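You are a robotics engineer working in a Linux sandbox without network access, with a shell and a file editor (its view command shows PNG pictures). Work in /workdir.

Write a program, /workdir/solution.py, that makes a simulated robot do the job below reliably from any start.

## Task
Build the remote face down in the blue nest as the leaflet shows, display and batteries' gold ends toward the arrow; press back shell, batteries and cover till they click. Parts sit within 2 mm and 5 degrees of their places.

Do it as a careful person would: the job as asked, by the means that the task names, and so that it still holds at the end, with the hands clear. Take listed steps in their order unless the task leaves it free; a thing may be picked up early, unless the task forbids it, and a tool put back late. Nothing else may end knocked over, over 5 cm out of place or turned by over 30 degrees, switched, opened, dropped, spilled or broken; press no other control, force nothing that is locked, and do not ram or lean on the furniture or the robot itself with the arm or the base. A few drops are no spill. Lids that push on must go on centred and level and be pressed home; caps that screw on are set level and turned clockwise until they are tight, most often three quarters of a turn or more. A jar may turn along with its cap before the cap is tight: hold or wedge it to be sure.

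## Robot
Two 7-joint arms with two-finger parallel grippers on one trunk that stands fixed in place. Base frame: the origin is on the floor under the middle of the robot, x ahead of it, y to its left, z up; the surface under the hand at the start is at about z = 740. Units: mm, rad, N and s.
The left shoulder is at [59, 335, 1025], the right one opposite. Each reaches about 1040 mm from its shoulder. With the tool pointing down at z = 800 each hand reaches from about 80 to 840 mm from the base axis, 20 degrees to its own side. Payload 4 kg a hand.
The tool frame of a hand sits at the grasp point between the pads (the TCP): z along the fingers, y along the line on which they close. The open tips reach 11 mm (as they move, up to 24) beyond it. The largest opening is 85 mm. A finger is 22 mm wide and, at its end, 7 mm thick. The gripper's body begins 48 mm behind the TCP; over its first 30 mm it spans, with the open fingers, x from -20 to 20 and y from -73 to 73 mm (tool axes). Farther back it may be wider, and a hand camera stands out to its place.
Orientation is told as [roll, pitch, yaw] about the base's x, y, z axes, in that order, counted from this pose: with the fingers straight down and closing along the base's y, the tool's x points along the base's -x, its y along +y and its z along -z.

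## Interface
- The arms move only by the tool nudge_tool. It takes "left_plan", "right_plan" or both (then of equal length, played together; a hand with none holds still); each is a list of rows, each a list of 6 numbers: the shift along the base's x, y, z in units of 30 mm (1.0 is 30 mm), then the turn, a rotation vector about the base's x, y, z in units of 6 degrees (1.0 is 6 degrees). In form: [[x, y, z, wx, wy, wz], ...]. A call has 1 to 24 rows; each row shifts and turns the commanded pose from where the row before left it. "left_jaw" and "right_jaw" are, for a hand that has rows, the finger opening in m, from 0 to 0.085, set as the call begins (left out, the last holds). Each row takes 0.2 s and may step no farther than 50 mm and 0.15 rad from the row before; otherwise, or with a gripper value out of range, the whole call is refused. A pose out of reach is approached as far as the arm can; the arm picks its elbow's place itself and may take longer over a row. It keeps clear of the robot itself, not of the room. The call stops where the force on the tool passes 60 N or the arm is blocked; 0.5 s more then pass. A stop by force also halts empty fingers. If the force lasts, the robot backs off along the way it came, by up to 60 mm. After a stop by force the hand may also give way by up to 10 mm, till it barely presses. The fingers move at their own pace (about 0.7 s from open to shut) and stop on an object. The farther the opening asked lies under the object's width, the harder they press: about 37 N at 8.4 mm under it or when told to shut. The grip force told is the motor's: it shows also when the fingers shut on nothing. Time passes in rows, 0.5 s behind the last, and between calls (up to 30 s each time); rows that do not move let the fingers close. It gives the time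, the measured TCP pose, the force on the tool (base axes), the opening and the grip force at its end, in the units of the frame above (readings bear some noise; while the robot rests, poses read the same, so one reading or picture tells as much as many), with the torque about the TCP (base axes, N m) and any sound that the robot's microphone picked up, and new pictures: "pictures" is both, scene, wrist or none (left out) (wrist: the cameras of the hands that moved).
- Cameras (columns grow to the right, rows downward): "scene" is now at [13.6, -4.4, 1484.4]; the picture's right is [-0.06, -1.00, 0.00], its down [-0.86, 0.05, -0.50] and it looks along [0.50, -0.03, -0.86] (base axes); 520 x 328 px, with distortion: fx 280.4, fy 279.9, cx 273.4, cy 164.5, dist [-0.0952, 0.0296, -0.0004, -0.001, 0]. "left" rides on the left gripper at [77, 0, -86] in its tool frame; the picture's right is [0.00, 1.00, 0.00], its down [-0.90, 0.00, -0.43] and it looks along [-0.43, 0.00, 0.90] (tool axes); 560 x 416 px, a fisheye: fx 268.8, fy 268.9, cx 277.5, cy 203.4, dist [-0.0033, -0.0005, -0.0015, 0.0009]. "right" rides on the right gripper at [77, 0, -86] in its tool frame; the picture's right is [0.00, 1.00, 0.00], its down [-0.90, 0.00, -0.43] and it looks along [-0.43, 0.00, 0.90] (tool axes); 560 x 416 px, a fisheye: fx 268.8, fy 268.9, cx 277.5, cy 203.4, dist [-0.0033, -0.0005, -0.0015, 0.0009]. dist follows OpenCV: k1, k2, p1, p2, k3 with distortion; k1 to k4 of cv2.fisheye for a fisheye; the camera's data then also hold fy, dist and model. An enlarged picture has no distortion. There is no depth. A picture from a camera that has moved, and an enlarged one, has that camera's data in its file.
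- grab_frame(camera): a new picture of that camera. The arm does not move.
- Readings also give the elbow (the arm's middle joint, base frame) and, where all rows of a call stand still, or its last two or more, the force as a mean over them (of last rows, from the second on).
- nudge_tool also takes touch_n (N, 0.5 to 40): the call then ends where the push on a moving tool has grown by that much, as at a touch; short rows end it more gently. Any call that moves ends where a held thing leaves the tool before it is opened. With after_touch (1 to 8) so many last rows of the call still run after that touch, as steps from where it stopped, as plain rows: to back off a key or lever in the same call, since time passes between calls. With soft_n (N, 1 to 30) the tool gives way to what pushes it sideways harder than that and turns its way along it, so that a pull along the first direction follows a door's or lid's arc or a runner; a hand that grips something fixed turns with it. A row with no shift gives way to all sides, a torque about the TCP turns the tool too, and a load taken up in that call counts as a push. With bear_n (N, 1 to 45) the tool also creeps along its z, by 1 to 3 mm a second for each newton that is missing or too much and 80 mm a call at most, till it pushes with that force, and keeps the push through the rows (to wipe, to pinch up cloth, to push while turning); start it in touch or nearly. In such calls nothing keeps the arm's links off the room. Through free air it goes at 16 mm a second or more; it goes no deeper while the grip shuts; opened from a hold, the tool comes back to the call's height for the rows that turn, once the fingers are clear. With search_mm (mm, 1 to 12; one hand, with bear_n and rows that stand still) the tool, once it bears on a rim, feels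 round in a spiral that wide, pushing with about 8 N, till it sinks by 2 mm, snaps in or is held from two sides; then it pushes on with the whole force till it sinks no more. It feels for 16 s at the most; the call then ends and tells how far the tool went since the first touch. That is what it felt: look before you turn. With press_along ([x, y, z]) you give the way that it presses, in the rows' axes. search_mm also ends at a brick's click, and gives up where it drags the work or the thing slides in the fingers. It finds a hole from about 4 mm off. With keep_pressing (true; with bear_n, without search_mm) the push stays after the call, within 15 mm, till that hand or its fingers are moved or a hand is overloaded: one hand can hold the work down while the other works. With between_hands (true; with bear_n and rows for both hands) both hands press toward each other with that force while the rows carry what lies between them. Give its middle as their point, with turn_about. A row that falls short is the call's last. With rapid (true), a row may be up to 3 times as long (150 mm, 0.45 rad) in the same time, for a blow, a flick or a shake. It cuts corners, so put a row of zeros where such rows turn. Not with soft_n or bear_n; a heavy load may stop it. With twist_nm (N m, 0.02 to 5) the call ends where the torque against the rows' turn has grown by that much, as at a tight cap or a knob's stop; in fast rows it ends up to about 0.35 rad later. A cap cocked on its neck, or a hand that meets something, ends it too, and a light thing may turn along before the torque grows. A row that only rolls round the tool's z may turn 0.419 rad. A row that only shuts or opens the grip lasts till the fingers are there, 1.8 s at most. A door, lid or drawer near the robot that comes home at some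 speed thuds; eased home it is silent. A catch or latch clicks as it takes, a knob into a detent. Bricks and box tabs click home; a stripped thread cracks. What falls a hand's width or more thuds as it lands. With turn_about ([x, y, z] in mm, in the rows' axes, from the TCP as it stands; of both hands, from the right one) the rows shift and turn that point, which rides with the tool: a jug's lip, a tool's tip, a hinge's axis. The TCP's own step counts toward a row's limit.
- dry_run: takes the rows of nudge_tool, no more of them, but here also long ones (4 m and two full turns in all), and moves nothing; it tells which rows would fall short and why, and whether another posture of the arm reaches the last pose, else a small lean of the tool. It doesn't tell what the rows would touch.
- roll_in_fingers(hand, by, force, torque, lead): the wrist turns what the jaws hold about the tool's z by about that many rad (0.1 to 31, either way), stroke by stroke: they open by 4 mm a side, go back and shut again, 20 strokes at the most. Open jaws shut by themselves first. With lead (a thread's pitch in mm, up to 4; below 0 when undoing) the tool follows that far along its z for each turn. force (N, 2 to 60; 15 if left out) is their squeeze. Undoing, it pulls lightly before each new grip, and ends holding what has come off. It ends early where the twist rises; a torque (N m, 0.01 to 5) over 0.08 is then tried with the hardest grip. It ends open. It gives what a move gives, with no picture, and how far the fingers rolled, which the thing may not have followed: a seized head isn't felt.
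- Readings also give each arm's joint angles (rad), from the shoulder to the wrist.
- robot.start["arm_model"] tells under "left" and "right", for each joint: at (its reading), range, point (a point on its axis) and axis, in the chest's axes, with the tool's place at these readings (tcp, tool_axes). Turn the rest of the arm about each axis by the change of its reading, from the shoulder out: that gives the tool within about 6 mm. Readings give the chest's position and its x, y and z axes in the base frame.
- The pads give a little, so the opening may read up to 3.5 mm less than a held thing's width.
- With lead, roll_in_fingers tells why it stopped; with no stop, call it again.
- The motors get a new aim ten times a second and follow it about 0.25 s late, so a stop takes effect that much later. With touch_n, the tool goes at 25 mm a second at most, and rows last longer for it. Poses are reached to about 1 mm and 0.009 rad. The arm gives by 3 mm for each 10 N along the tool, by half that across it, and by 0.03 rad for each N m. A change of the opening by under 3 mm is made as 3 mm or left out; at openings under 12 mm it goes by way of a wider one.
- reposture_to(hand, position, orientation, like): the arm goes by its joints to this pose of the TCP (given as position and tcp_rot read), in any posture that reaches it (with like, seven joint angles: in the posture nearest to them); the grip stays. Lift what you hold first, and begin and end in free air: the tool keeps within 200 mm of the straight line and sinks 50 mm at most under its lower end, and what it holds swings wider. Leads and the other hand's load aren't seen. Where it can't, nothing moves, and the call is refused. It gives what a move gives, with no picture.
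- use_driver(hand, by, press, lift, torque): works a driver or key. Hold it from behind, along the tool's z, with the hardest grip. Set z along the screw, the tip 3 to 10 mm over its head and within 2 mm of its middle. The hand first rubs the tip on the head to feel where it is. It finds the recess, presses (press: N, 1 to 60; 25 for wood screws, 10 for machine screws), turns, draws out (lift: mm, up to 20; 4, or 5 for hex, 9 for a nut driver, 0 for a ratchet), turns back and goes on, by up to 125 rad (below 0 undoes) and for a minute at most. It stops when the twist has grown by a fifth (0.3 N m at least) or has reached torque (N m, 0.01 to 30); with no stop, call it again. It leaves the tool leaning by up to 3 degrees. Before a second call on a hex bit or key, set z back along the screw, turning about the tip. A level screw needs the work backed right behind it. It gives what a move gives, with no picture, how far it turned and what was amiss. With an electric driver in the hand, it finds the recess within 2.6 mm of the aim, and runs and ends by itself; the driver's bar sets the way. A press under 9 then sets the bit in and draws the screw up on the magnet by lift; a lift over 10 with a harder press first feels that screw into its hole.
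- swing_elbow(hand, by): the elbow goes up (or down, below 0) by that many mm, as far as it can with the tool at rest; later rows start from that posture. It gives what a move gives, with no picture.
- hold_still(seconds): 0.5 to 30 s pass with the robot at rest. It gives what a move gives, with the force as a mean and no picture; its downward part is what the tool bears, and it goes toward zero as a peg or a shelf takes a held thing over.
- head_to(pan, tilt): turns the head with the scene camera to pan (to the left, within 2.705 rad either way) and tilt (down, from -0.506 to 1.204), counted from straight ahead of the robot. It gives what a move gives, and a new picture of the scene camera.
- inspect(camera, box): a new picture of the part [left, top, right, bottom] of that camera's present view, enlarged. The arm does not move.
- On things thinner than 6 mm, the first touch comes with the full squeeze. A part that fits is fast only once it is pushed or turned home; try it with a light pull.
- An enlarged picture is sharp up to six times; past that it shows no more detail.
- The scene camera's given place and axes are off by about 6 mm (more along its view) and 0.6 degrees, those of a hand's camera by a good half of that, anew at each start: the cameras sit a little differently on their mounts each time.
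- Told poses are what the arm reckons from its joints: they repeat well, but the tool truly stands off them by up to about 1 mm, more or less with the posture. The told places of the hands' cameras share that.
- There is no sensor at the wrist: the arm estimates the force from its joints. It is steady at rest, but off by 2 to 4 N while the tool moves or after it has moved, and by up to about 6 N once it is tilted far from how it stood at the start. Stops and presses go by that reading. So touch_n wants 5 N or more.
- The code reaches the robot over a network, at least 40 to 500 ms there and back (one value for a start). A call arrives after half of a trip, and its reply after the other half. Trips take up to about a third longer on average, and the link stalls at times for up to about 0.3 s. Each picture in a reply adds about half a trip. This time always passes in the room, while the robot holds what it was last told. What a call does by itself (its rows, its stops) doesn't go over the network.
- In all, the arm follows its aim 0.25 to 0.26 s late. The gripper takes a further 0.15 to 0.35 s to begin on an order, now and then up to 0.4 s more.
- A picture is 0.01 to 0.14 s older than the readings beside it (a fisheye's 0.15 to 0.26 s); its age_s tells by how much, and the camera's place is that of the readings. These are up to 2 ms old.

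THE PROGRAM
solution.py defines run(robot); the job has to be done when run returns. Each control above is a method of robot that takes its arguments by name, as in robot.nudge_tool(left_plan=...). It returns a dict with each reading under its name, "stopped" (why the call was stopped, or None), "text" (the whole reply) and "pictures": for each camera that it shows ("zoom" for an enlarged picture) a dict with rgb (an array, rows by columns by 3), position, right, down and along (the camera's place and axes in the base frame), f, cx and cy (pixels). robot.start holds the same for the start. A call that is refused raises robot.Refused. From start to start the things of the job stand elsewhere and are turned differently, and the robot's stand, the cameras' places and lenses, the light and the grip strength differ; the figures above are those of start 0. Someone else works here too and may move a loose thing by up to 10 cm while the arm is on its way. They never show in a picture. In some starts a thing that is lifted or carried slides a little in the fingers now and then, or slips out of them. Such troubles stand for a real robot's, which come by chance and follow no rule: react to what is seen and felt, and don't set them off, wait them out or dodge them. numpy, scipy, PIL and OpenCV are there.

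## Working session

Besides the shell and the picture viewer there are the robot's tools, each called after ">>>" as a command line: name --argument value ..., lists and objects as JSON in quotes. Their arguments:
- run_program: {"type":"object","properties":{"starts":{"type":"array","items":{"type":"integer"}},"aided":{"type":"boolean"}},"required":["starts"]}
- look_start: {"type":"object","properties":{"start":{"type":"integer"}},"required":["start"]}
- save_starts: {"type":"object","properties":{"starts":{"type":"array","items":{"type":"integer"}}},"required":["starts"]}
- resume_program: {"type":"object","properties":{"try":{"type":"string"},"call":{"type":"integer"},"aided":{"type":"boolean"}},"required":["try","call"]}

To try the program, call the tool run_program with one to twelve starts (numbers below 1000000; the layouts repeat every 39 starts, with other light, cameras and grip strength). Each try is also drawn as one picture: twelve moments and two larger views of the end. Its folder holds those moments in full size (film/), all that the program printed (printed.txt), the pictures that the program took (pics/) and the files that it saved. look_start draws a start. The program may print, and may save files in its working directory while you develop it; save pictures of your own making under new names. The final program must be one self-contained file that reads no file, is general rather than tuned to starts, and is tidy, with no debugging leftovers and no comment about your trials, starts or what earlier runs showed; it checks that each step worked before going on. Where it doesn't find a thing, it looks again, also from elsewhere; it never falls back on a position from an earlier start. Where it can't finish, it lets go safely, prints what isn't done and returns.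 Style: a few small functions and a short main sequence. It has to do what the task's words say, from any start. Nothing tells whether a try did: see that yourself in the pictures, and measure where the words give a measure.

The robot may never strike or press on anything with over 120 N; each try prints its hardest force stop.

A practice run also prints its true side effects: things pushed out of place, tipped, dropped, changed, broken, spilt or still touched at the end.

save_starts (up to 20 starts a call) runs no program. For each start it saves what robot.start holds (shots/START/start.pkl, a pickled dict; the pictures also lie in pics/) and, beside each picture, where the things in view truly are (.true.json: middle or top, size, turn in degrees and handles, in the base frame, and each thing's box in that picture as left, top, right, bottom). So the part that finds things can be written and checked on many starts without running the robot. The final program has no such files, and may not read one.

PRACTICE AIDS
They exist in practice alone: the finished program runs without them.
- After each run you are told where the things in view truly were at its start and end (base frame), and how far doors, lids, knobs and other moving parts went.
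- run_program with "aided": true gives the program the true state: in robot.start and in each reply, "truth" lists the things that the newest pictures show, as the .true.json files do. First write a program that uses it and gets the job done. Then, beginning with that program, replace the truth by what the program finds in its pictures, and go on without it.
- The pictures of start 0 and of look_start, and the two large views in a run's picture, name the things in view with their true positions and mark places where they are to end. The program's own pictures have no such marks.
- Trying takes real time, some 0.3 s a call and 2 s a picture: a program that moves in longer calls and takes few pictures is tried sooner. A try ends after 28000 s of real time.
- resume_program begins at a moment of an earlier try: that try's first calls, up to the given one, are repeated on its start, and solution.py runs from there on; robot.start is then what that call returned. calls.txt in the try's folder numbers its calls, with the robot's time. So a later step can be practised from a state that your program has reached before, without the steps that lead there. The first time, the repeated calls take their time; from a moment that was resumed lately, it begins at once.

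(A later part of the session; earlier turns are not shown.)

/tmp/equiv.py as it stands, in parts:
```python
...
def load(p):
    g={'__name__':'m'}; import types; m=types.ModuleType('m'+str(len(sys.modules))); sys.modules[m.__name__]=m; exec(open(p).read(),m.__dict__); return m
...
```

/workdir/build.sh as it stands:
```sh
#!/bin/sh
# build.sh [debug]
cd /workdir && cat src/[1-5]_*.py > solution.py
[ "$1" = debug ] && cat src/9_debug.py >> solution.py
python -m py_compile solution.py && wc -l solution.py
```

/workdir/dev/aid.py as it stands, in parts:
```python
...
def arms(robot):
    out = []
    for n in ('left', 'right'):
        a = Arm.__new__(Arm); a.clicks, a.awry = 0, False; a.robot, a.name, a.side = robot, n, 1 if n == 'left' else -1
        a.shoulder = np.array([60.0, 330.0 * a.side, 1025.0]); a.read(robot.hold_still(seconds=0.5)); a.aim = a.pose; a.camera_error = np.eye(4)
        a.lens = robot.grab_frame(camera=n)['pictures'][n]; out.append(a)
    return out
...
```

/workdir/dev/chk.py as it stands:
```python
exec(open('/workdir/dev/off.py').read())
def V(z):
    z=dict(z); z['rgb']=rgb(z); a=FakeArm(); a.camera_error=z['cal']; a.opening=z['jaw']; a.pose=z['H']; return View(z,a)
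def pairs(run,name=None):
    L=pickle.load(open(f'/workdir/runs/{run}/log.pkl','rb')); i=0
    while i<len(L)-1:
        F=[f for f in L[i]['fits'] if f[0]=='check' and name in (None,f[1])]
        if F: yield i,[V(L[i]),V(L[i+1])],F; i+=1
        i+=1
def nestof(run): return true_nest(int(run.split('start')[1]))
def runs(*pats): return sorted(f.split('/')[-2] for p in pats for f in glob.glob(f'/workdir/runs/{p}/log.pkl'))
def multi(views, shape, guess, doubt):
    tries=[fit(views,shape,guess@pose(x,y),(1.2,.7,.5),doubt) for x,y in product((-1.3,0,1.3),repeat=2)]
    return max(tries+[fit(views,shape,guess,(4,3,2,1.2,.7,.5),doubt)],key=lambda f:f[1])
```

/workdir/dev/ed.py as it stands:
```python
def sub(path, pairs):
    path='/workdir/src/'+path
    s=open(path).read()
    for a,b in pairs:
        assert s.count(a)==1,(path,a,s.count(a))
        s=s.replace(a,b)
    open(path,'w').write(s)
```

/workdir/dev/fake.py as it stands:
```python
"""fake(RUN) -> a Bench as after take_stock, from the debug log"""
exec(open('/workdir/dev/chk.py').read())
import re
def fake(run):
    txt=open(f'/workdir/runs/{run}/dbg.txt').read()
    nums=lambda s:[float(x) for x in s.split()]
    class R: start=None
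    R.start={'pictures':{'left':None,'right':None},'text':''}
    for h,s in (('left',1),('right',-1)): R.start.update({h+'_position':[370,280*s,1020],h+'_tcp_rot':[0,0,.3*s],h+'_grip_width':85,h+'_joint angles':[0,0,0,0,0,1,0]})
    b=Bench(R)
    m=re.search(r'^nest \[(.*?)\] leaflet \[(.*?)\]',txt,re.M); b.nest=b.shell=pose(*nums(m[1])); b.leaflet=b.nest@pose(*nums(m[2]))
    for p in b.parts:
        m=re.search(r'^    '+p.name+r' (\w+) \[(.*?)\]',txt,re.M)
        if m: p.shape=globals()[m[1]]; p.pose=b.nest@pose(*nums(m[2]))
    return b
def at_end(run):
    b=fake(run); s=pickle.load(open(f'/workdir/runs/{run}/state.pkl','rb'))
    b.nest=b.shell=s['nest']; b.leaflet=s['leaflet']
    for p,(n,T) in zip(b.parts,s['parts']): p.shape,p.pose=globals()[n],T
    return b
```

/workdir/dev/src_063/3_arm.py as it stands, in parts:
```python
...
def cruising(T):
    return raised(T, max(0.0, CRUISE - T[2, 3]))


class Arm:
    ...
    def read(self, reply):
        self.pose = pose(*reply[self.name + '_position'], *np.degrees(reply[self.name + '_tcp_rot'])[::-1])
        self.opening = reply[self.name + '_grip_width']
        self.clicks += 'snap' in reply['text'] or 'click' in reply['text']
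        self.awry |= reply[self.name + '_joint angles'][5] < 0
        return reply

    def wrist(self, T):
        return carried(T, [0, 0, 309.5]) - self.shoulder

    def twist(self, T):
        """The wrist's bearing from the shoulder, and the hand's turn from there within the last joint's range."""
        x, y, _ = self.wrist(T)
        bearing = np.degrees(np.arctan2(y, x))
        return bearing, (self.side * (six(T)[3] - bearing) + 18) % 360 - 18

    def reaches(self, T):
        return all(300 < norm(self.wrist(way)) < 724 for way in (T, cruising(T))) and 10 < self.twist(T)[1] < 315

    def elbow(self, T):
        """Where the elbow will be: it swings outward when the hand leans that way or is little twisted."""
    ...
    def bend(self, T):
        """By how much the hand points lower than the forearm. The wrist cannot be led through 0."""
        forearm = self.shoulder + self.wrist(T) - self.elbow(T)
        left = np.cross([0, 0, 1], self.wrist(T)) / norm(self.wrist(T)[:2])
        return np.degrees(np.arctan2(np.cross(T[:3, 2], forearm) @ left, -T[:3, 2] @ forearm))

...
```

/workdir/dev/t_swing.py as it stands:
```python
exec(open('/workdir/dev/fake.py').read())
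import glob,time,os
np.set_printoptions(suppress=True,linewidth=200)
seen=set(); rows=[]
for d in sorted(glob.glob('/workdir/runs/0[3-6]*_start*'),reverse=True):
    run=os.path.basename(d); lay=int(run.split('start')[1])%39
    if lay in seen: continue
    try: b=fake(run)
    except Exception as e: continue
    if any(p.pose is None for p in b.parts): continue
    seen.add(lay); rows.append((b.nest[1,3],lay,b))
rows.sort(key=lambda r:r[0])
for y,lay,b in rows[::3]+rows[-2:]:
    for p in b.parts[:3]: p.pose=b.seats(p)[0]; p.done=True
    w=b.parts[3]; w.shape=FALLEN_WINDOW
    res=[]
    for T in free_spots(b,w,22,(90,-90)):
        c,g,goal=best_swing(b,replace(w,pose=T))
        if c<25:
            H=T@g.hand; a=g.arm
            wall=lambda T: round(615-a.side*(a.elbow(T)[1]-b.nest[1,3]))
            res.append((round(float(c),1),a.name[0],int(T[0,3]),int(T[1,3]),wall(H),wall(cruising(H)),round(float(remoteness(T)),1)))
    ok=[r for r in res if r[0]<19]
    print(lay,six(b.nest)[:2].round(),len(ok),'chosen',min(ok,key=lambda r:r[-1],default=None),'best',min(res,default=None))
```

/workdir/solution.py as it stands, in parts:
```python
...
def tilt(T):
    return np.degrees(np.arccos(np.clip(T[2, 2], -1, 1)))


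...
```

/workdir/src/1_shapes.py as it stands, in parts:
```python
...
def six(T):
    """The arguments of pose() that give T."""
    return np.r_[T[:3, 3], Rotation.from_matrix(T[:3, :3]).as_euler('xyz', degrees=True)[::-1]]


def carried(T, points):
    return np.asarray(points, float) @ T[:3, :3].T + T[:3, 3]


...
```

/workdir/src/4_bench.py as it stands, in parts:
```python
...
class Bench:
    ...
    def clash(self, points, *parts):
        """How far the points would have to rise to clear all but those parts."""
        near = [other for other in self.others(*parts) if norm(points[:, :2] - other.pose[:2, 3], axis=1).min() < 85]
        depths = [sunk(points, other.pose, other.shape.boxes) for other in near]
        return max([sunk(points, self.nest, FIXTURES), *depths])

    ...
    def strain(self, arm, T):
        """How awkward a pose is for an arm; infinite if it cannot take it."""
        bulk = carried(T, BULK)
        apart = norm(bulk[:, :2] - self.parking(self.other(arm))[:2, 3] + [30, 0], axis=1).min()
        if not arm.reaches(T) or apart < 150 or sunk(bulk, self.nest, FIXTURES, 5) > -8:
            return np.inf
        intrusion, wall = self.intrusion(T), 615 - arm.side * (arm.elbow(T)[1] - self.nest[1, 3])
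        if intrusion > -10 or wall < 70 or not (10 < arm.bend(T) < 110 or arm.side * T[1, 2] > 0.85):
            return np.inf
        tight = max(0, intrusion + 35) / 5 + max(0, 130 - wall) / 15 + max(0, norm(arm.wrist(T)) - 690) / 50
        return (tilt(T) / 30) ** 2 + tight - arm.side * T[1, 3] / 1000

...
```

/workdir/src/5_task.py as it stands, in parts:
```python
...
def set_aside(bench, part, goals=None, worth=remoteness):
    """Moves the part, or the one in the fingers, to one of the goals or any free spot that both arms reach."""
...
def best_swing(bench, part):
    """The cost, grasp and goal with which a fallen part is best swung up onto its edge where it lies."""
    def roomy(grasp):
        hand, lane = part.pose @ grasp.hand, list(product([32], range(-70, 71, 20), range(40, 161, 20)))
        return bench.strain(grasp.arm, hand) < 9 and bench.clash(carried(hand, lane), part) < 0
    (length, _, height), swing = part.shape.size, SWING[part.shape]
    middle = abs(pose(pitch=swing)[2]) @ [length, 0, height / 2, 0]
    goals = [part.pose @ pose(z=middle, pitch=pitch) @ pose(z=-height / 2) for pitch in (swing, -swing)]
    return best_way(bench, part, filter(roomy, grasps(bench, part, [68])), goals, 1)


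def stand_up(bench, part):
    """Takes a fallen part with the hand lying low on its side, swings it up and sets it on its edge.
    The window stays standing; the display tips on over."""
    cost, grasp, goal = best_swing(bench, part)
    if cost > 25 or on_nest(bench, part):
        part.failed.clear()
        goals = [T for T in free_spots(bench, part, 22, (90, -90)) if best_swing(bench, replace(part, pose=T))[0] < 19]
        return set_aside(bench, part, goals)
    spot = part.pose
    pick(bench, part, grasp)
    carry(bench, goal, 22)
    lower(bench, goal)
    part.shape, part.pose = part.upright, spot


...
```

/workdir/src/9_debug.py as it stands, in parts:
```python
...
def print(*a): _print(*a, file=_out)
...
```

```bash
cd /workdir && cat > /tmp/e3.py <<'EOF'
exec(open('dev/ed.py').read())
sub('4_bench.py',[("not (10 < arm.bend(T) < 110 or arm.side * T[1, 2] > 0.85):","not 10 < arm.bend(T) < 110:")])
sub('5_task.py',[('''    """The cost, grasp and goal with which a fallen part is best swung up onto its edge where it lies."""
''','''    """The cost, grasp and goal with which a fallen part is best swung up onto its edge where it lies.
    The wrist has to lie toward the middle, as the elbow follows it and would else come near the wall."""
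'''),
('''        return bench.strain(grasp.arm, hand) < 9 and bench.clash(carried(hand, lane), part) < 0
''','''        inward = grasp.arm.side * hand[1, 2] < -0.6
        return inward and bench.strain(grasp.arm, hand) < 9 and bench.clash(carried(hand, lane), part) < 0
''')])
EOF
python /tmp/e3.py; ./build.sh debug; sed -i 's/rows\[::3\]+rows\[-2:\]/rows/; s/round(float(remoteness(T)),1)))/round(a.bend(H)),round(a.twist(H)[1]),round(float(remoteness(T)),1)))/' dev/t_swing.py; python dev/t_swing.py
```

```text
1694 solution.py
5 [675. -90.] 30 chosen (15.2, 'r', 474, -245, 764, 763, 71, 313, 2.6) best (15.1, 'l', 404, 315, 595, 591, 49, 313, 3.1)
17 [625. -40.] 6 chosen (15.2, 'l', 425, 280, 645, 642, 58, 314, 2.9) best (15.1, 'l', 390, 315, 649, 644, 48, 314, 3.1)
23 [625. -39.] 12 chosen (15.2, 'r', 424, -280, 724, 720, 58, 314, 2.9) best (15.1, 'l', 389, 315, 650, 645, 48, 314, 3.1)
31 [625.  10.] 12 chosen (15.2, 'r', 425, -280, 675, 672, 58, 314, 2.9) best (15.1, 'l', 390, 315, 698, 694, 48, 314, 3.1)
19 [675.  10.] 24 chosen (15.2, 'r', 475, -245, 664, 663, 71, 313, 2.6) best (15.1, 'l', 405, 315, 695, 691, 49, 313, 3.1)
25 [675.  10.] 18 chosen (15.2, 'l', 474, 245, 683, 683, 71, 313, 2.6) best (15.1, 'l', 404, 315, 696, 692, 49, 313, 3.1)
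6 [676.  10.] 18 chosen (15.2, 'r', 475, -245, 663, 663, 71, 313, 2.6) best (15.1, 'l', 405, 315, 695, 691, 49, 313, 3.1)
15 [675.  10.] 16 chosen (15.2, 'l', 440, 280, 691, 688, 59, 313, 2.9) best (15.1, 'l', 405, 315, 696, 692, 49, 313, 3.1)
9 [625.  10.] 12 chosen (15.2, 'r', 424, -280, 675, 672, 58, 314, 2.9) best (15.1, 'l', 389, 315, 699, 694, 48, 314, 3.1)
2 [625.  10.] 10 chosen (15.2, 'r', 424, -280, 675, 671, 58, 314, 2.9) best (15.1, 'l', 389, 315, 699, 694, 48, 314, 3.1)
28 [625.  10.] 12 chosen (15.2, 'r', 424, -280, 674, 671, 58, 314, 2.9) best (15.1, 'l', 389, 315, 699, 695, 48, 314, 3.1)
12 [624.  60.] 12 chosen (15.2, 'l', 424, 280, 745, 741, 58, 314, 2.9) best (15.1, 'l', 389, 315, 749, 744, 48, 314, 3.1)
38 [624.  60.] 16 chosen (15.2, 'r', 424, -280, 625, 622, 58, 314, 2.9) best (15.1, 'l', 389, 315, 749, 744, 48, 314, 3.1)
4 [625.  60.] 8 chosen (15.2, 'l', 425, 280, 744, 741, 58, 314, 2.9) best (15.1, 'l', 390, 315, 749, 744, 48, 314, 3.1)
8 [625.  60.] 14 chosen (15.2, 'r', 424, -280, 625, 622, 58, 314, 2.9) best (15.1, 'l', 389, 315, 749, 744, 48, 314, 3.1)
0 [676.  60.] 32 chosen (15.3, 'l', 511, 210, 722, 724, 85, 313, 2.5) best (15.1, 'l', 406, 315, 745, 741, 49, 313, 3.1)
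20 [725.  60.] 54 chosen (15.4, 'r', 525, -175, 594, 598, 99, 315, 2.3) best (15.1, 'l', 420, 315, 742, 739, 49, 312, 3.1)
36 [625.  60.] 6 chosen (15.2, 'l', 424, 280, 745, 742, 58, 314, 2.9) best (15.1, 'l', 389, 315, 749, 744, 48, 314, 3.1)
13 [675.  60.] 22 chosen (15.3, 'l', 510, 210, 722, 724, 85, 313, 2.5) best (15.1, 'l', 405, 315, 746, 742, 49, 313, 3.1)
10 [675.  60.] 30 chosen (15.3, 'l', 509, 210, 722, 724, 85, 313, 2.5) best (15.1, 'l', 404, 315, 746, 742, 49, 313, 3.1)
21 [624.  60.] 6 chosen (15.2, 'l', 424, 280, 745, 742, 58, 314, 2.9) best (15.1, 'l', 389, 315, 749, 745, 48, 314, 3.1)
1 [625.  60.] 12 chosen (15.2, 'r', 424, -280, 624, 621, 58, 314, 2.9) best (15.1, 'l', 389, 315, 749, 745, 48, 314, 3.1)
7 [625.  61.] 6 chosen (15.2, 'l', 424, 280, 745, 742, 58, 314, 2.9) best (15.1, 'l', 389, 315, 749, 745, 48, 314, 3.1)
30 [624.  61.] 16 chosen (15.2, 'r', 424, -280, 624, 621, 58, 314, 2.9) best (15.1, 'l', 389, 315, 750, 745, 48, 314, 3.1)
11 [625.  61.] 12 chosen (15.2, 'r', 425, -280, 624, 621, 58, 314, 2.9) best (15.1, 'l', 390, 315, 749, 745, 48, 314, 3.1)
3 [625. 109.] 14 chosen (15.2, 'l', 460, 245, 787, 786, 69, 314, 2.6) best (15.1, 'l', 390, 315, 798, 793, 48, 314, 3.1)
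33 [725. 110.] 44 chosen (15.4, 'l', 525, 175, 763, 768, 99, 315, 2.3) best (15.1, 'l', 420, 315, 792, 788, 49, 312, 3.1)
22 [676. 110.] 30 chosen (15.2, 'r', 475, -245, 564, 563, 71, 313, 2.6) best (15.1, 'l', 405, 315, 795, 791, 49, 313, 3.1)
29 [675. 110.] 24 chosen (15.2, 'r', 475, -245, 563, 563, 71, 313, 2.6) best (15.1, 'l', 405, 315, 796, 792, 49, 313, 3.1)
18 [675. 110.] 30 chosen (15.2, 'r', 475, -245, 563, 563, 71, 313, 2.6) best (15.1, 'l', 405, 315, 796, 792, 49, 313, 3.1)
16 [625. 110.] 8 chosen (15.2, 'l', 459, 245, 788, 787, 69, 314, 2.6) best (15.1, 'l', 389, 315, 799, 794, 48, 314, 3.1)
32 [675. 110.] 18 chosen (15.2, 'r', 474, -245, 563, 563, 71, 313, 2.6) best (15.1, 'l', 404, 315, 796, 792, 49, 313, 3.1)
24 [675. 110.] 30 chosen (15.2, 'r', 475, -245, 563, 563, 71, 313, 2.6) best (15.1, 'l', 405, 315, 796, 792, 49, 313, 3.1)
14 [725. 111.] 56 chosen (15.4, 'l', 525, 175, 764, 769, 99, 315, 2.3) best (15.1, 'l', 420, 315, 793, 789, 49, 312, 3.1)
35 [625. 160.] 18 chosen (15.2, 'r', 460, -245, 518, 517, 69, 314, 2.6) best (15.1, 'l', 390, 315, 849, 844, 48, 314, 3.1)
37 [675. 160.] 30 chosen (15.4, 'l', 545, 175, 802, 808, 104, 314, 2.3) best (15.1, 'l', 405, 315, 846, 842, 49, 313, 3.1)
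26 [625. 160.] 18 chosen (15.2, 'r', 459, -245, 518, 517, 69, 314, 2.6) best (15.1, 'l', 389, 315, 849, 844, 48, 314, 3.1)
34 [675. 160.] 24 chosen (15.4, 'l', 545, 175, 802, 808, 104, 314, 2.3) best (15.1, 'l', 405, 315, 846, 842, 49, 313, 3.1)
27 [626. 162.] 18 chosen (15.2, 'r', 460, -245, 516, 515, 69, 314, 2.6) best (15.1, 'l', 390, 315, 850, 846, 48, 314, 3.1)
```

```bash
cd /workdir && cat > /tmp/e3.py <<'EOF'
exec(open('dev/ed.py').read())
sub('5_task.py',[('''    """The cost, grasp and goal with which a fallen part is best swung up onto its edge where it lies.
    The wrist has to lie toward the middle, as the elbow follows it and would else come near the wall."""
''','''    """The cost, grasp and goal with which a fallen part is best swung up onto its edge where it lies."""
'''),
('''        inward = grasp.arm.side * hand[1, 2] < -0.6
        return inward and bench.strain(grasp.arm, hand) < 9 and bench.clash(carried(hand, lane), part) < 0
''','''        return bench.strain(grasp.arm, hand) < 6 and bench.clash(carried(hand, lane), part) < 0
''')])
EOF
python /tmp/e3.py; ./build.sh debug; sed -i 's/r\[0\]<19/r[0]<16.3/' dev/t_swing.py; python dev/t_swing.py | cut -c1-90
```

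```text
1692 solution.py
5 [675. -90.] 34 chosen (15.5, 'r', 404, -105, 144, 148, 12, 77, 1.8) best (15.1, 'l', 404
17 [625. -40.] 8 chosen (15.6, 'r', 495, -70, 149, 149, 12, 84, 1.6) best (15.1, 'l', 390,
23 [625. -39.] 14 chosen (15.6, 'r', 494, -70, 148, 148, 12, 84, 1.6) best (15.1, 'l', 389
31 [625.  10.] 12 chosen (15.2, 'r', 425, -280, 675, 672, 58, 314, 2.9) best (15.1, 'l', 3
19 [675.  10.] 24 chosen (15.2, 'r', 475, -245, 664, 663, 71, 313, 2.6) best (15.1, 'l', 4
25 [675.  10.] 18 chosen (15.2, 'l', 474, 245, 683, 683, 71, 313, 2.6) best (15.1, 'l', 40
6 [676.  10.] 18 chosen (15.2, 'r', 475, -245, 663, 663, 71, 313, 2.6) best (15.1, 'l', 40
15 [675.  10.] 16 chosen (15.2, 'l', 440, 280, 691, 688, 59, 313, 2.9) best (15.1, 'l', 40
9 [625.  10.] 12 chosen (15.2, 'r', 424, -280, 675, 672, 58, 314, 2.9) best (15.1, 'l', 38
2 [625.  10.] 10 chosen (15.2, 'r', 424, -280, 675, 671, 58, 314, 2.9) best (15.1, 'l', 38
28 [625.  10.] 12 chosen (15.2, 'r', 424, -280, 674, 671, 58, 314, 2.9) best (15.1, 'l', 3
12 [624.  60.] 16 chosen (15.6, 'l', 494, 70, 169, 169, 12, 84, 1.6) best (15.1, 'l', 389,
38 [624.  60.] 20 chosen (15.6, 'l', 494, 70, 169, 169, 12, 84, 1.6) best (15.1, 'l', 389,
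4 [625.  60.] 10 chosen (16.2, 'l', 425, 105, 120, 123, 13, 77, 1.7) best (15.1, 'l', 390,
8 [625.  60.] 18 chosen (15.6, 'l', 494, 70, 169, 169, 12, 84, 1.6) best (15.1, 'l', 389, 
0 [676.  60.] 46 chosen (15.6, 'l', 476, 70, 165, 165, 11, 84, 1.5) best (15.1, 'l', 406, 
20 [725.  60.] 70 chosen (15.6, 'l', 490, 70, 168, 168, 12, 84, 1.5) best (15.1, 'l', 420,
36 [625.  60.] 8 chosen (16.2, 'l', 424, 105, 120, 123, 13, 77, 1.7) best (15.1, 'l', 389,
13 [675.  60.] 26 chosen (15.9, 'l', 440, 105, 125, 127, 14, 78, 1.7) best (15.1, 'l', 405
10 [675.  60.] 42 chosen (15.6, 'l', 474, 70, 165, 165, 11, 84, 1.5) best (15.1, 'l', 404,
21 [624.  60.] 8 chosen (16.2, 'l', 424, 105, 120, 123, 13, 77, 1.7) best (15.1, 'l', 389,
1 [625.  60.] 14 chosen (16.1, 'l', 424, 105, 120, 123, 13, 77, 1.7) best (15.1, 'l', 389,
7 [625.  61.] 6 chosen (15.2, 'l', 424, 280, 745, 742, 58, 314, 2.9) best (15.1, 'l', 389,
30 [624.  61.] 20 chosen (15.6, 'l', 494, 70, 170, 169, 12, 84, 1.6) best (15.1, 'l', 389,
11 [625.  61.] 16 chosen (15.6, 'l', 495, 70, 170, 170, 12, 84, 1.6) best (15.1, 'l', 390,
3 [625. 109.] 24 chosen (15.5, 'l', 390, 105, 158, 162, 11, 76, 1.8) best (15.1, 'l', 390,
33 [725. 110.] 64 chosen (15.5, 'l', 420, 105, 168, 171, 13, 77, 1.7) best (15.1, 'l', 420
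22 [676. 110.] 58 chosen (15.6, 'l', 475, 70, 214, 215, 11, 84, 1.5) best (15.1, 'l', 405,
29 [675. 110.] 38 chosen (15.5, 'l', 440, 105, 175, 177, 14, 78, 1.7) best (15.1, 'l', 405
18 [675. 110.] 56 chosen (15.6, 'l', 475, 70, 215, 215, 11, 84, 1.5) best (15.1, 'l', 405,
16 [625. 110.] 26 chosen (15.5, 'l', 424, 105, 170, 173, 13, 77, 1.7) best (15.1, 'l', 389
32 [675. 110.] 34 chosen (15.6, 'l', 474, 70, 215, 215, 11, 84, 1.5) best (15.1, 'l', 404,
24 [675. 110.] 54 chosen (15.5, 'l', 440, 105, 175, 177, 14, 78, 1.7) best (15.1, 'l', 405
14 [725. 111.] 86 chosen (15.6, 'l', 490, 70, 219, 219, 12, 84, 1.5) best (15.1, 'l', 420,
35 [625. 160.] 58 chosen (15.5, 'l', 425, 105, 220, 223, 13, 77, 1.7) best (15.1, 'l', 390
37 [675. 160.] 72 chosen (15.6, 'l', 475, 70, 264, 265, 11, 84, 1.5) best (15.1, 'l', 405,
26 [625. 160.] 54 chosen (15.5, 'l', 424, 105, 220, 223, 13, 77, 1.7) best (15.1, 'l', 389
34 [675. 160.] 70 chosen (15.6, 'l', 475, 70, 265, 265, 11, 84, 1.5) best (15.1, 'l', 405,
27 [626. 162.] 50 chosen (15.5, 'l', 425, 105, 222, 225, 13, 77, 1.7) best (15.1, 'l', 390
```

```bash
cd /workdir && cat > /tmp/e3.py <<'EOF'
exec(open('dev/ed.py').read())
sub('5_task.py',[('''    """The cost, grasp and goal with which a fallen part is best swung up onto its edge where it lies."""
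''','''    """The cost, grasp and goal with which a fallen part is best swung up onto its edge where it lies.
    The wrist has to lie toward the middle, as the elbow follows it and would else come near the wall."""
'''),
('''        return bench.strain(grasp.arm, hand) < 6 and bench.clash(carried(hand, lane), part) < 0
''','''        inward = grasp.arm.side * hand[1, 2] < -0.8
        return inward and bench.strain(grasp.arm, hand) < 9 and bench.clash(carried(hand, lane), part) < 0
'''),
('''< 19]
        return set_aside(bench, part, goals)
''','''< 19]
        return set_aside(bench, part, goals, lambda T: norm(abs(T[:2, 3]) - [470, 230]) / 100)
''')])
sub('3_arm.py',[('''        return all(300 < norm(self.wrist(way)) < 724 for way in (T, cruising(T))) and 10 < self.twist(T)[1] < 315
''','''        within = all(300 < norm(self.wrist(way)) < 724 for way in (T, cruising(T)))
        return within and 10 < self.twist(T)[1] < (315 if tilt(T) < 55 else 330)
''')])
EOF
python /tmp/e3.py; ./build.sh debug; sed -i 's/r\[0\]<16.3/r[0]<19/; s/round(float(remoteness(T)),1)/round(float(norm(abs(T[:2,3])-[470,230])))/; s/for y,lay,b in rows:/for y,lay,b in rows[::2]:/' dev/t_swing.py; python dev/t_swing.py | cut -c1-80;  cat dev/resume.py dev/e_221.py >> solution.py
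```

```text
1695 solution.py
5 [675. -90.] 74 chosen (15.2, 'r', 474, -245, 764, 763, 71, 313, 16) best (15.1
23 [625. -39.] 44 chosen (15.2, 'r', 424, -245, 726, 724, 67, 317, 47) best (15.
19 [675.  10.] 68 chosen (15.2, 'r', 475, -245, 664, 663, 71, 313, 16) best (15.
6 [676.  10.] 54 chosen (15.2, 'r', 475, -245, 663, 663, 71, 313, 16) best (15.1
9 [625.  10.] 32 chosen (15.2, 'l', 424, 245, 697, 695, 67, 317, 48) best (15.1,
28 [625.  10.] 40 chosen (15.2, 'r', 424, -245, 677, 674, 67, 317, 48) best (15.
38 [624.  60.] 34 chosen (15.3, 'l', 459, 210, 740, 739, 79, 317, 23) best (15.1
8 [625.  60.] 44 chosen (15.3, 'l', 459, 210, 740, 739, 79, 317, 22) best (15.1,
20 [725.  60.] 72 chosen (15.2, 'r', 455, -245, 620, 618, 69, 315, 21) best (15.
13 [675.  60.] 64 chosen (15.2, 'r', 475, -245, 613, 613, 71, 313, 16) best (15.
21 [624.  60.] 34 chosen (15.2, 'l', 424, 245, 748, 745, 67, 317, 48) best (15.1
7 [625.  61.] 18 chosen (15.3, 'l', 459, 210, 741, 740, 79, 317, 22) best (15.1,
11 [625.  61.] 42 chosen (15.3, 'l', 460, 210, 741, 740, 79, 317, 22) best (15.1
33 [725. 110.] 64 chosen (15.2, 'r', 455, -245, 570, 569, 69, 315, 21) best (15.
29 [675. 110.] 68 chosen (15.2, 'r', 475, -245, 563, 563, 71, 313, 16) best (15.
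16 [625. 110.] 30 chosen (15.2, 'l', 459, 245, 788, 787, 69, 314, 18) best (15.1
24 [675. 110.] 74 chosen (15.2, 'r', 475, -245, 563, 563, 71, 313, 16) best (15.
35 [625. 160.] 48 chosen (15.2, 'r', 460, -245, 518, 517, 69, 314, 18) best (15.
26 [625. 160.] 48 chosen (15.2, 'r', 459, -245, 518, 517, 69, 314, 18) best (15.
27 [626. 162.] 48 chosen (15.2, 'r', 460, -245, 516, 515, 69, 314, 18) best (15.
```

>>> resume_program --try "065_start221" --call 204

```text
start 221: the program ran to its end; ended at 514 s after 71 calls; force stops 0; side effects: none; picture: runs/067_start221/film.png
truly, at the start (base frame, mm): front shell middle [450.0, 209.0, 744.0], turned -38.0 degrees; rubber keypad middle [503.0, 342.0, 745.0], turned 147.0 degrees; display middle [676.0, 379.0, 754.0], turned -93.0 degrees; circuit board middle [647.0, 467.0, 758.0], turned -108.0 degrees; infrared window middle [630.0, -98.0, 749.0], turned -78.0 degrees; back shell middle [640.0, 52.0, 754.0], turned -80.0 degrees; small battery middle [577.0, -56.0, 757.0], turned -90.0 degrees; small battery middle [577.0, -131.0, 757.0], turned -90.0 degrees; battery cover middle [730.0, -257.0, 743.0], turned 26.0 degrees
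truly, at the end (base frame, mm): front shell middle [625.0, 160.0, 756.0], turned -90.0 degrees; rubber keypad middle [612.0, 160.0, 754.0], turned -90.0 degrees; display middle [671.0, 160.0, 755.0], turned -90.0 degrees; circuit board middle [647.0, 467.0, 758.0], turned -108.0 degrees; infrared window middle [698.0, 160.0, 759.0], turned -90.0 degrees; back shell middle [640.0, 52.0, 754.0], turned -79.0 degrees; small battery middle [577.0, -56.0, 757.0], turned -90.0 degrees; small battery middle [577.0, -131.0, 757.0], turned -90.0 degrees; battery cover middle [730.0, -257.0, 743.0], turned 26.0 degrees
Not in place: circuit board, back shell, first battery, seco
```

```bash
cd /workdir && grep -v "fit " runs/067_start221/dbg.txt | cut -c1-150; cat > /tmp/t.py <<'EOF'
exec(open('/workdir/dev/fake.py').read())
np.set_printoptions(suppress=True,linewidth=200)
b=at_end('065_start221')
M=pickle.load(open('/workdir/runs/067_start221/moves.pkl','rb'))
for h,T,e,j,n in M:
    a=b.arms[h=='right']
    if tilt(T)>13: print(h,six(T).round(),'elbow',np.round(e),'model',a.elbow(T).round(),'wall',round(615-a.side*(e[1]-n[1,3])),j)
EOF
python /tmp/t.py | head -20; ./build.sh debug
```

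```text
nest [624.58 160.1  752.    -0.13   0.     0.  ] leaflet [162.5 -64.9 -10.5   0.1   0.    0. ]
locate infrared window 
      => infrared window FALLEN_WINDOW [-57.5 -79.3 -12.5 167.9  -0.8   6.6] 
stand_up infrared window 
  set_aside infrared window 
    pick infrared window ('right', array([ 0. , -1.4, 26.2, 90. , 12. ,  0. ]), 11, np.float64(3.8))
      mv r t399 [ -56.2  -75.5   13.5 -102.5    5.4   -0.9] miss [0.3 0.1 0.8] F [-0.7, -0.3, 1.1] w 17.2 0.0   
      mv r t401 [ -55.9  -75.5   13.5 -102.4    5.3   -0.8] miss  F [-0.3, -0.6, 2.5] w 10.9 25.5   
      mv r t410 [-127.5 -405.3   14.7 -179.8   12.2    0.1] miss [0.1 0.1 3.4] F [-1.5, 0.0, 1.6] w 10.9 25.1 stopped in row 13 (right hand): the forc
      mv r t412 [-127.5 -405.2   14.8 -179.8   12.2    0.1] miss  F [-1.5, 0.3, 0.7] w 16.0 0.0   
locate infrared window 
      => infrared window FALLEN_WINDOW [-129.2 -405.5  -12.    90.4   -0.1   -0.6] 
stand_up infrared window 
  pick infrared window ('right', array([19.3,  0. , 18.4,  0. , 68. ,  0. ]), 18, np.float64(15.2))
      mv r t431 [-129.6 -385.6    7.4   89.3   68.1   -1.2] miss [0.1 0.1 1.7] F [-3.1, -0.8, 1.0] w 24.0 0.6   
      mv r t433 [-129.6 -385.6    7.4   89.    68.3   -1.4] miss  F [-2.3, -1.2, 2.5] w 18.0 18.1   
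      mv r t442 [-129.  -420.6   16.2   90.3  -15.    -0.5] miss [ 0.3 -0.2  4.1] F [-0.3, -1.3, 2.1] w 18.0 18.8 stopped in row 13 (right hand): the 
      mv r t443 [-129.  -420.5   16.2   90.3  -15.    -0.5] miss  F [0.0, -1.1, 1.3] w 23.1 0.1   
locate infrared window 
      => infrared window WINDOW [-129.6 -404.   -12.    89.7    1.8    0.2] 
pick infrared window ('right', array([ -0.6,   0. ,  31.1,   0. , -22. ,   0. ]), 18, np.float64(1.3))
      mv r t459 [-128.8 -403.4   18.    89.9  -20.4    0.4] miss [ 0.2  0.  -0.4] F [0.5, -0.5, 1.2] w 24.5 0.0   
      mv r t461 [-128.7 -403.4   18.3   89.9  -20.4    0.3] miss  F [0.6, -0.5, 1.3] w 18.0 18.0   
insert  
      mv r t481 [ 74.1   0.3  34.3  -0.2 -22.2   0.3] miss [0.6 0.6 4.3] F [-0.8, -1.6, 4.2] w 18.0 18.6   
      mv r t486 [ 74.2   0.3  34.1  -0.2 -22.2   0.3] miss [0.7 0.6 4.1] F [-0.6, -1.6, 4.8] w 18.0 18.5   
      mv r t490 [ 73.3   0.6  32.    0.  -22.1  -0.4] miss [0.4 0.9 2. ] F [-0.7, -2.9, 3.3] w 18.0 17.9   
      mv r t491 [ 73.3   0.6  32.    0.1 -22.   -0.4] miss [0.4 0.9 0. ] F [0.2, -2.3, 1.1] w 18.0 18.2   
      mv r t492 [ 73.3   0.6  32.    0.1 -22.   -0.4] miss  F [0.0, -2.4, 0.4] w 23.1 0.1   
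locate infrared window 
      => infrared window WINDOW [72.7 -0.7  2.3  0.  -0.3  0.1] off [ 0.1 -0.4  0.3 -0.  -0.3  0.1]
Giving up: enough
Not in place: circuit board, back shell, first battery, second battery, battery cover
cpu 4 MB 131 pictures 13 done ['front shell', 'display', 'keypad', 'infrared window']
right [ 495. -226.  798.   89.   68.   -1.] elbow [188.  70. 996.] model [ 225.   54. 1078.] wall 525 [1.285, 1.625, 1.337, 1.309, -0.358, 1.445, -1.789]
right [ 494. -225.  786.   89.   68.   -1.] elbow [189.  69. 989.] model [ 226.   54. 1071.] wall 524 [1.283, 1.642, 1.325, 1.3, -0.37, 1.443, -1.806]
right [ 494. -225.  759.   89.   68.   -1.] elbow [192.  66. 972.] model [ 232.   53. 1052.] wall 521 [1.272, 1.682, 1.299, 1.267, -0.391, 1.442, -1.843]
right [ 494. -225.  759.   89.   68.   -1.] elbow [193.  66. 970.] model [ 233.   53. 1050.] wall 521 [1.272, 1.686, 1.3, 1.264, -0.389, 1.447, -1.847]
right [ 494. -225.  770.   89.   68.   -1.] elbow [190.  67. 975.] model [ 230.   54. 1059.] wall 522 [1.279, 1.674, 1.321, 1.279, -0.393, 1.447, -1.822]
right [ 494. -260.  789.   91.  -15.   -1.] elbow [ 333. -177. 1307.] model [ 328. -227. 1333.] wall 278 [0.536, 0.826, 0.862, 1.922, -1.079, 1.012, -0.62]
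right [ 495. -260.  768.   90.  -15.   -1.] elbow [ 346. -180. 1294.] model [ 343. -229. 1320.] wall 275 [0.506, 0.864, 0.822, 1.929, -1.131, 0.983, -0.579]
right [ 495. -260.  768.   90.  -15.   -1.] elbow [ 346. -180. 1294.] model [ 343. -229. 1320.] wall 275 [0.506, 0.864, 0.822, 1.929, -1.131, 0.983, -0.579]
right [ 495. -260.  784.   90.  -15.   -1.] elbow [ 337. -181. 1304.] model [ 333. -229. 1329.] wall 274 [0.518, 0.833, 0.841, 1.923, -1.094, 1.0, -0.611]
right [ 494. -243.  811.   89.  -20.    0.] elbow [ 330. -194. 1318.] model [ 323. -245. 1342.] wall 261 [0.492, 0.789, 0.838, 1.904, -1.082, 1.096, -0.637]
right [ 494. -243.  799.   90.  -20.    0.] elbow [ 337. -194. 1311.] model [ 331. -246. 1336.] wall 261 [0.482, 0.812, 0.819, 1.906, -1.101, 1.082, -0.611]
right [ 495. -243.  770.   90.  -20.    0.] elbow [ 354. -195. 1293.] model [ 351. -246. 1318.] wall 260 [0.454, 0.869, 0.775, 1.913, -1.162, 1.042, -0.555]
right [ 495. -243.  770.   90.  -20.    0.] elbow [ 354. -195. 1294.] model [ 350. -246. 1318.] wall 260 [0.454, 0.867, 0.775, 1.915, -1.162, 1.042, -0.555]
right [ 495. -242.  782.   90.  -20.    0.] elbow [ 347. -191. 1299.] model [ 342. -245. 1325.] wall 264 [0.473, 0.85, 0.805, 1.911, -1.143, 1.066, -0.574]
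right [697. 159. 811.  -0. -22.  -0.] elbow [ 362.  -60. 1140.] model [ 361.  -59. 1140.] wall 395 [0.742, 1.295, -0.077, 0.414, 0.372, 1.171, 2.281]
right [698. 160. 795.  -0. -22.   0.] elbow [ 364.  -62. 1138.] model [ 363.  -61. 1138.] wall 393 [0.735, 1.3, -0.08, 0.456, 0.372, 1.117, 2.276]
right [698. 159. 792.  -0. -22.   0.] elbow [ 364.  -62. 1137.] model [ 364.  -61. 1138.] wall 393 [0.735, 1.302, -0.08, 0.461, 0.374, 1.112, 2.274]
right [698. 160. 789.  -0. -22.  -0.] elbow [ 364.  -59. 1131.] model [ 363.  -58. 1132.] wall 396 [0.742, 1.318, -0.073, 0.435, 0.375, 1.131, 2.267]
right [699. 159. 788.  -0. -22.  -0.] elbow [ 365.  -59. 1129.] model [ 364.  -58. 1129.] wall 396 [0.74, 1.321, -0.075, 0.426, 0.374, 1.134, 2.271]
right [699. 160. 786.  -0. -22.   0.] elbow [ 365.  -61. 1132.] model [ 364.  -60. 1132.] wall 394 [0.737, 1.312, -0.079, 0.452, 0.374, 1.108, 2.269]
1695 solution.py
```

>>> run_program --starts '[225,226,227,228,229,230,231]'

```text
start 225: the program ran to its end; ended at 761 s after 413 calls; force stops 0; side effects: none; picture: runs/068_start225/film.png
truly, at the start (base frame, mm): front shell middle [480.0, 251.0, 746.0], turned 148.0 degrees; rubber keypad middle [456.0, 21.0, 743.0], turned 54.0 degrees; display middle [675.0, 275.0, 754.0], turned -90.0 degrees; circuit board middle [615.0, 432.0, 752.0], turned 12.0 degrees; infrared window middle [624.0, -225.0, 749.0], turned -109.0 degrees; back shell middle [625.0, -75.0, 753.0], turned -90.0 degrees; small battery middle [577.0, -156.0, 757.0], turned -90.0 degrees; small battery middle [577.0, -231.0, 757.0], turned -90.0 degrees; battery cover middle [503.0, -163.0, 745.0], turned 24.0 degrees
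truly, at the end (base frame, mm): front shell middle [625.0, 60.0, 756.0], turned -90.0 degrees; rubber keypad middle [612.0, 60.0, 754.0], turned -90.0 degrees; display middle [671.0, 60.0, 755.0], turned -90.0 degrees; circuit board middle [624.0, 60.0, 763.0], turned -90.0 degrees; infrared window middle [698.0, 60.0, 759.0], turned -90.0 degrees; back shell middle [625.0, 60.0, 765.0], turned -90.0 degrees; small battery middle [579.0, 48.0, 766.0], turned -91.0 degrees; small battery middle [579.0, 72.0, 766.0], turned -89.0 degrees; battery cover middle [580.0, 60.0, 770.0], turned -90.0 degrees
The remote is built.

start 226: the program ran to its end; ended at 741 s after 379 calls; force stops 0; side effects: none; picture: runs/068_start226/film.png
truly, at the start (base frame, mm): front shell middle [604.0, 94.0, 750.0], turned 89.0 degrees; rubber keypad middle [536.0, 260.0, 750.0], turned -176.0 degrees; display middle [675.0, 225.0, 754.0], turned -90.0 degrees; circuit board middle [742.0, 338.0, 749.0], turned 75.0 degrees; infrared window middle [638.0, -249.0, 749.0], turned -68.0 degrees; back shell middle [538.0, -83.0, 751.0], turned 100.0 degrees; small battery middle [577.0, -206.0, 757.0], turned -90.0 degrees; small battery middle [577.0, -281.0, 757.0], turned -90.0 degrees; battery cover middle [737.0, -32.0, 748.0], turned -11.0 degrees
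truly, at the end (base frame, mm): front shell middle [625.0, 10.0, 756.0], turned -90.0 degrees; rubber keypad middle [612.0, 10.0, 754.0], turned -90.0 degrees; display middle [670.0, 10.0, 755.0], turned -90.0 degrees; circuit board middle [624.0, 10.0, 763.0], turned -90.0 degrees; back shell middle [625.0, 10.0, 765.0], turned -90.0 degrees; small battery middle [579.0, -2.0, 766.0], turned -91.0 degrees; small battery middle [579.0, 22.0, 766.0], turned -89.0 degrees; battery cover middle [580.0, 10.0, 770.0], turned -90.0 degrees
The remote is built.

start 227: the program ran to its end; ended at 1596 s after 578 calls; force stops 1, the hardest at 60 N; side effects: none; picture: runs/068_start227/film.png
truly, at the start (base frame, mm): front shell middle [697.0, 317.0, 757.0], turned -90.0 degrees; rubber keypad middle [588.0, 166.0, 750.0], turned -80.0 degrees; display middle [725.0, 325.0, 755.0], turned -90.0 degrees; circuit board middle [433.0, 220.0, 746.0], turned 151.0 degrees; infrared window middle [625.0, -73.0, 749.0], turned -99.0 degrees; back shell middle [660.0, 16.0, 752.0], turned -77.0 degrees; small battery middle [627.0, -106.0, 757.0], turned -90.0 degrees; small battery middle [627.0, -181.0, 757.0], turned -90.0 degrees; battery cover middle [478.0, -118.0, 743.0], turned -105.0 degrees
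truly, at the end (base frame, mm): front shell middle [675.0, 114.0, 757.0], turned -90.0 degrees; rubber keypad middle [662.0, 114.0, 755.0], turned -90.0 degrees; display middle [721.0, 114.0, 756.0], turned -91.0 degrees; circuit board middle [675.0, 114.0, 764.0], turned -90.0 degrees; infrared window middle [748.0, 113.0, 760.0], turned -90.0 degrees; back shell middle [675.0, 113.0, 766.0], turned -90.0 degrees; small battery middle [629.0, 101.0, 766.0], turned -90.0 degrees; small battery middle [629.0, 125.0, 769.0], turned -92.0 degrees; battery cover middle [630.0, 112.0, 771.0], turned 90.0 degrees
The remote is built.

start 228: the program ran to its end; ended at 976 s after 415 calls; force stops 0; side effects: none; picture: runs/068_start228/film.png
truly, at the start (base frame, mm): front shell middle [773.0, 211.0, 754.0], turned -114.0 degrees; rubber keypad middle [619.0, 267.0, 746.0], turned -34.0 degrees; display middle [769.0, 325.0, 754.0], turned -98.0 degrees; circuit board middle [702.0, 548.0, 746.0], turned 125.0 degrees; infrared window middle [693.0, -69.0, 749.0], turned -62.0 degrees; back shell middle [612.0, -232.0, 751.0], turned 86.0 degrees; small battery middle [677.0, -106.0, 757.0], turned -90.0 degrees; small battery middle [677.0, -181.0, 757.0], turned -90.0 degrees; battery cover middle [546.0, 67.0, 743.0], turned 111.0 degrees
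truly, at the end (base frame, mm): front shell middle [725.0, 110.0, 756.0], turned -90.0 degrees; rubber keypad middle [712.0, 110.0, 754.0], turned -90.0 degrees; display middle [770.0, 110.0, 755.0], turned -90.0 degrees; circuit board middle [724.0, 110.0, 763.0], turned -90.0 degrees; infrared window middle [813.0, 110.0, 752.0], turned -91.0 degrees; back shell middle [725.0, 110.0, 765.0], turned -90.0 degrees; small battery middle [679.0, 98.0, 766.0], turned -90.0 degrees; small battery middle [679.0, 122.0, 766.0], turned -91.0 degrees; battery cover middle [680.0, 110.0, 770.0], turned 90.0 degrees
The remote is built.

start 229: the program ran to its end; ended at 712 s after 370 calls; force stops 0; side effects: none; picture: runs/068_start229/film.png
truly, at the start (base frame, mm): front shell middle [508.0, 198.0, 749.0], turned -92.0 degrees; rubber keypad middle [469.0, 370.0, 743.0], turned -137.0 degrees; display middle [725.0, 375.0, 754.0], turned -90.0 degrees; circuit board middle [754.0, 475.0, 754.0], turned -106.0 degrees; back shell middle [715.0, 40.0, 753.0], turned -59.0 degrees; small battery middle [627.0, -56.0, 757.0], turned -90.0 degrees; small battery middle [627.0, -131.0, 757.0], turned -90.0 degrees; battery cover middle [474.0, -184.0, 743.0], turned -87.0 degrees
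truly, at the end (base frame, mm): front shell middle [675.0, 160.0, 756.0], turned -90.0 degrees; rubber keypad middle [662.0, 160.0, 754.0], turned -90.0 degrees; display middle [721.0, 160.0, 755.0], turned -90.0 degrees; circuit board middle [674.0, 160.0, 763.0], turned -90.0 degrees; back shell middle [675.0, 160.0, 765.0], turned -90.0 degrees; small battery middle [629.0, 148.0, 766.0], turned -91.0 degrees; small battery middle [629.0, 172.0, 766.0], turned -91.0 degrees; battery cover middle [630.0, 160.0, 770.0], turned 90.0 degrees
The remote is built.

start 230: the program ran to its end; ended at 620 s after 338 calls; force stops 0; side effects: none; picture: runs/068_start230/film.png
truly, at the start (base frame, mm): front shell middle [628.0, 268.0, 756.0], turned 136.0 degrees; rubber keypad middle [433.0, 185.0, 743.0], turned 115.0 degrees; display middle [675.0, 375.0, 754.0], turned -90.0 degrees; circuit board middle [690.0, 469.0, 756.0], turned -143.0 degrees; infrared window middle [569.0, -99.0, 749.0], turned -96.0 degrees; back shell middle [564.0, 10.0, 753.0], turned -79.0 degrees; small battery middle [577.0, -56.0, 757.0], turned -90.0 degrees; small battery middle [577.0, -131.0, 757.0], turned -90.0 degrees; battery cover middle [708.0, -258.0, 743.0], turned 21.0 degrees
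truly, at the end (base frame, mm): front shell middle [625.0, 160.0, 756.0], turned -90.0 degrees; rubber keypad middle [613.0, 159.0, 754.0], turned -90.0 degrees; display middle [671.0, 160.0, 755.0], turned -90.0 degrees; circuit board middle [625.0, 160.0, 763.0], turned -90.0 degrees; infrared window middle [698.0, 160.0, 759.0], turned -91.0 degrees; back shell middle [625.0, 160.0, 765.0], turned -90.0 degrees; small battery middle [579.0, 147.0, 766.0], turned -89.0 degrees; small battery middle [579.0, 171.0, 766.0], turned -89.0 degrees; battery cover middle [580.0, 159.0, 770.0], turned -90.0 degrees
The remote is built.

start 231: the program ran to its end; ended at 738 s after 389 calls; force stops 0; side effects: none; picture: runs/068_start231/film.png
truly, at the start (base frame, mm): front shell middle [687.0, 127.0, 750.0], turned 101.0 degrees; rubber keypad middle [392.0, 287.0, 743.0], turned -121.0 degrees; display middle [667.0, 273.0, 754.0], turned -94.0 degrees; circuit board middle [594.0, 322.0, 758.0], turned 169.0 degrees; infrared window middle [650.0, -232.0, 749.0], turned -106.0 degrees; back shell middle [404.0, -204.0, 749.0], turned -172.0 degrees; small battery middle [577.0, -156.0, 757.0], turned -90.0 degrees; small battery middle [577.0, -231.0, 757.0], turned -90.0 degrees; battery cover middle [451.0, 21.0, 743.0], turned 87.0 degrees
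truly, at the end (base frame, mm): front shell middle [625.0, 60.0, 756.0], turned -90.0 degrees; rubber keypad middle [612.0, 60.0, 754.0], turned -90.0 degrees; display middle [670.0, 60.0, 755.0], turned -90.0 degrees; circuit board middle [624.0, 60.0, 763.0], turned -90.0 degrees; infrared window middle [698.0, 59.0, 759.0], turned -90.0 degrees; back shell middle [625.0, 60.0, 765.0], turned -90.0 degrees; small battery middle [579.0, 48.0, 766.0], turned -91.0 degrees; small battery middle [579.0, 72.0, 766.0], turned -89.0 degrees; battery cover middle [580.0, 60.0, 770.0], turned 90.0 degrees
The remote is built.
```

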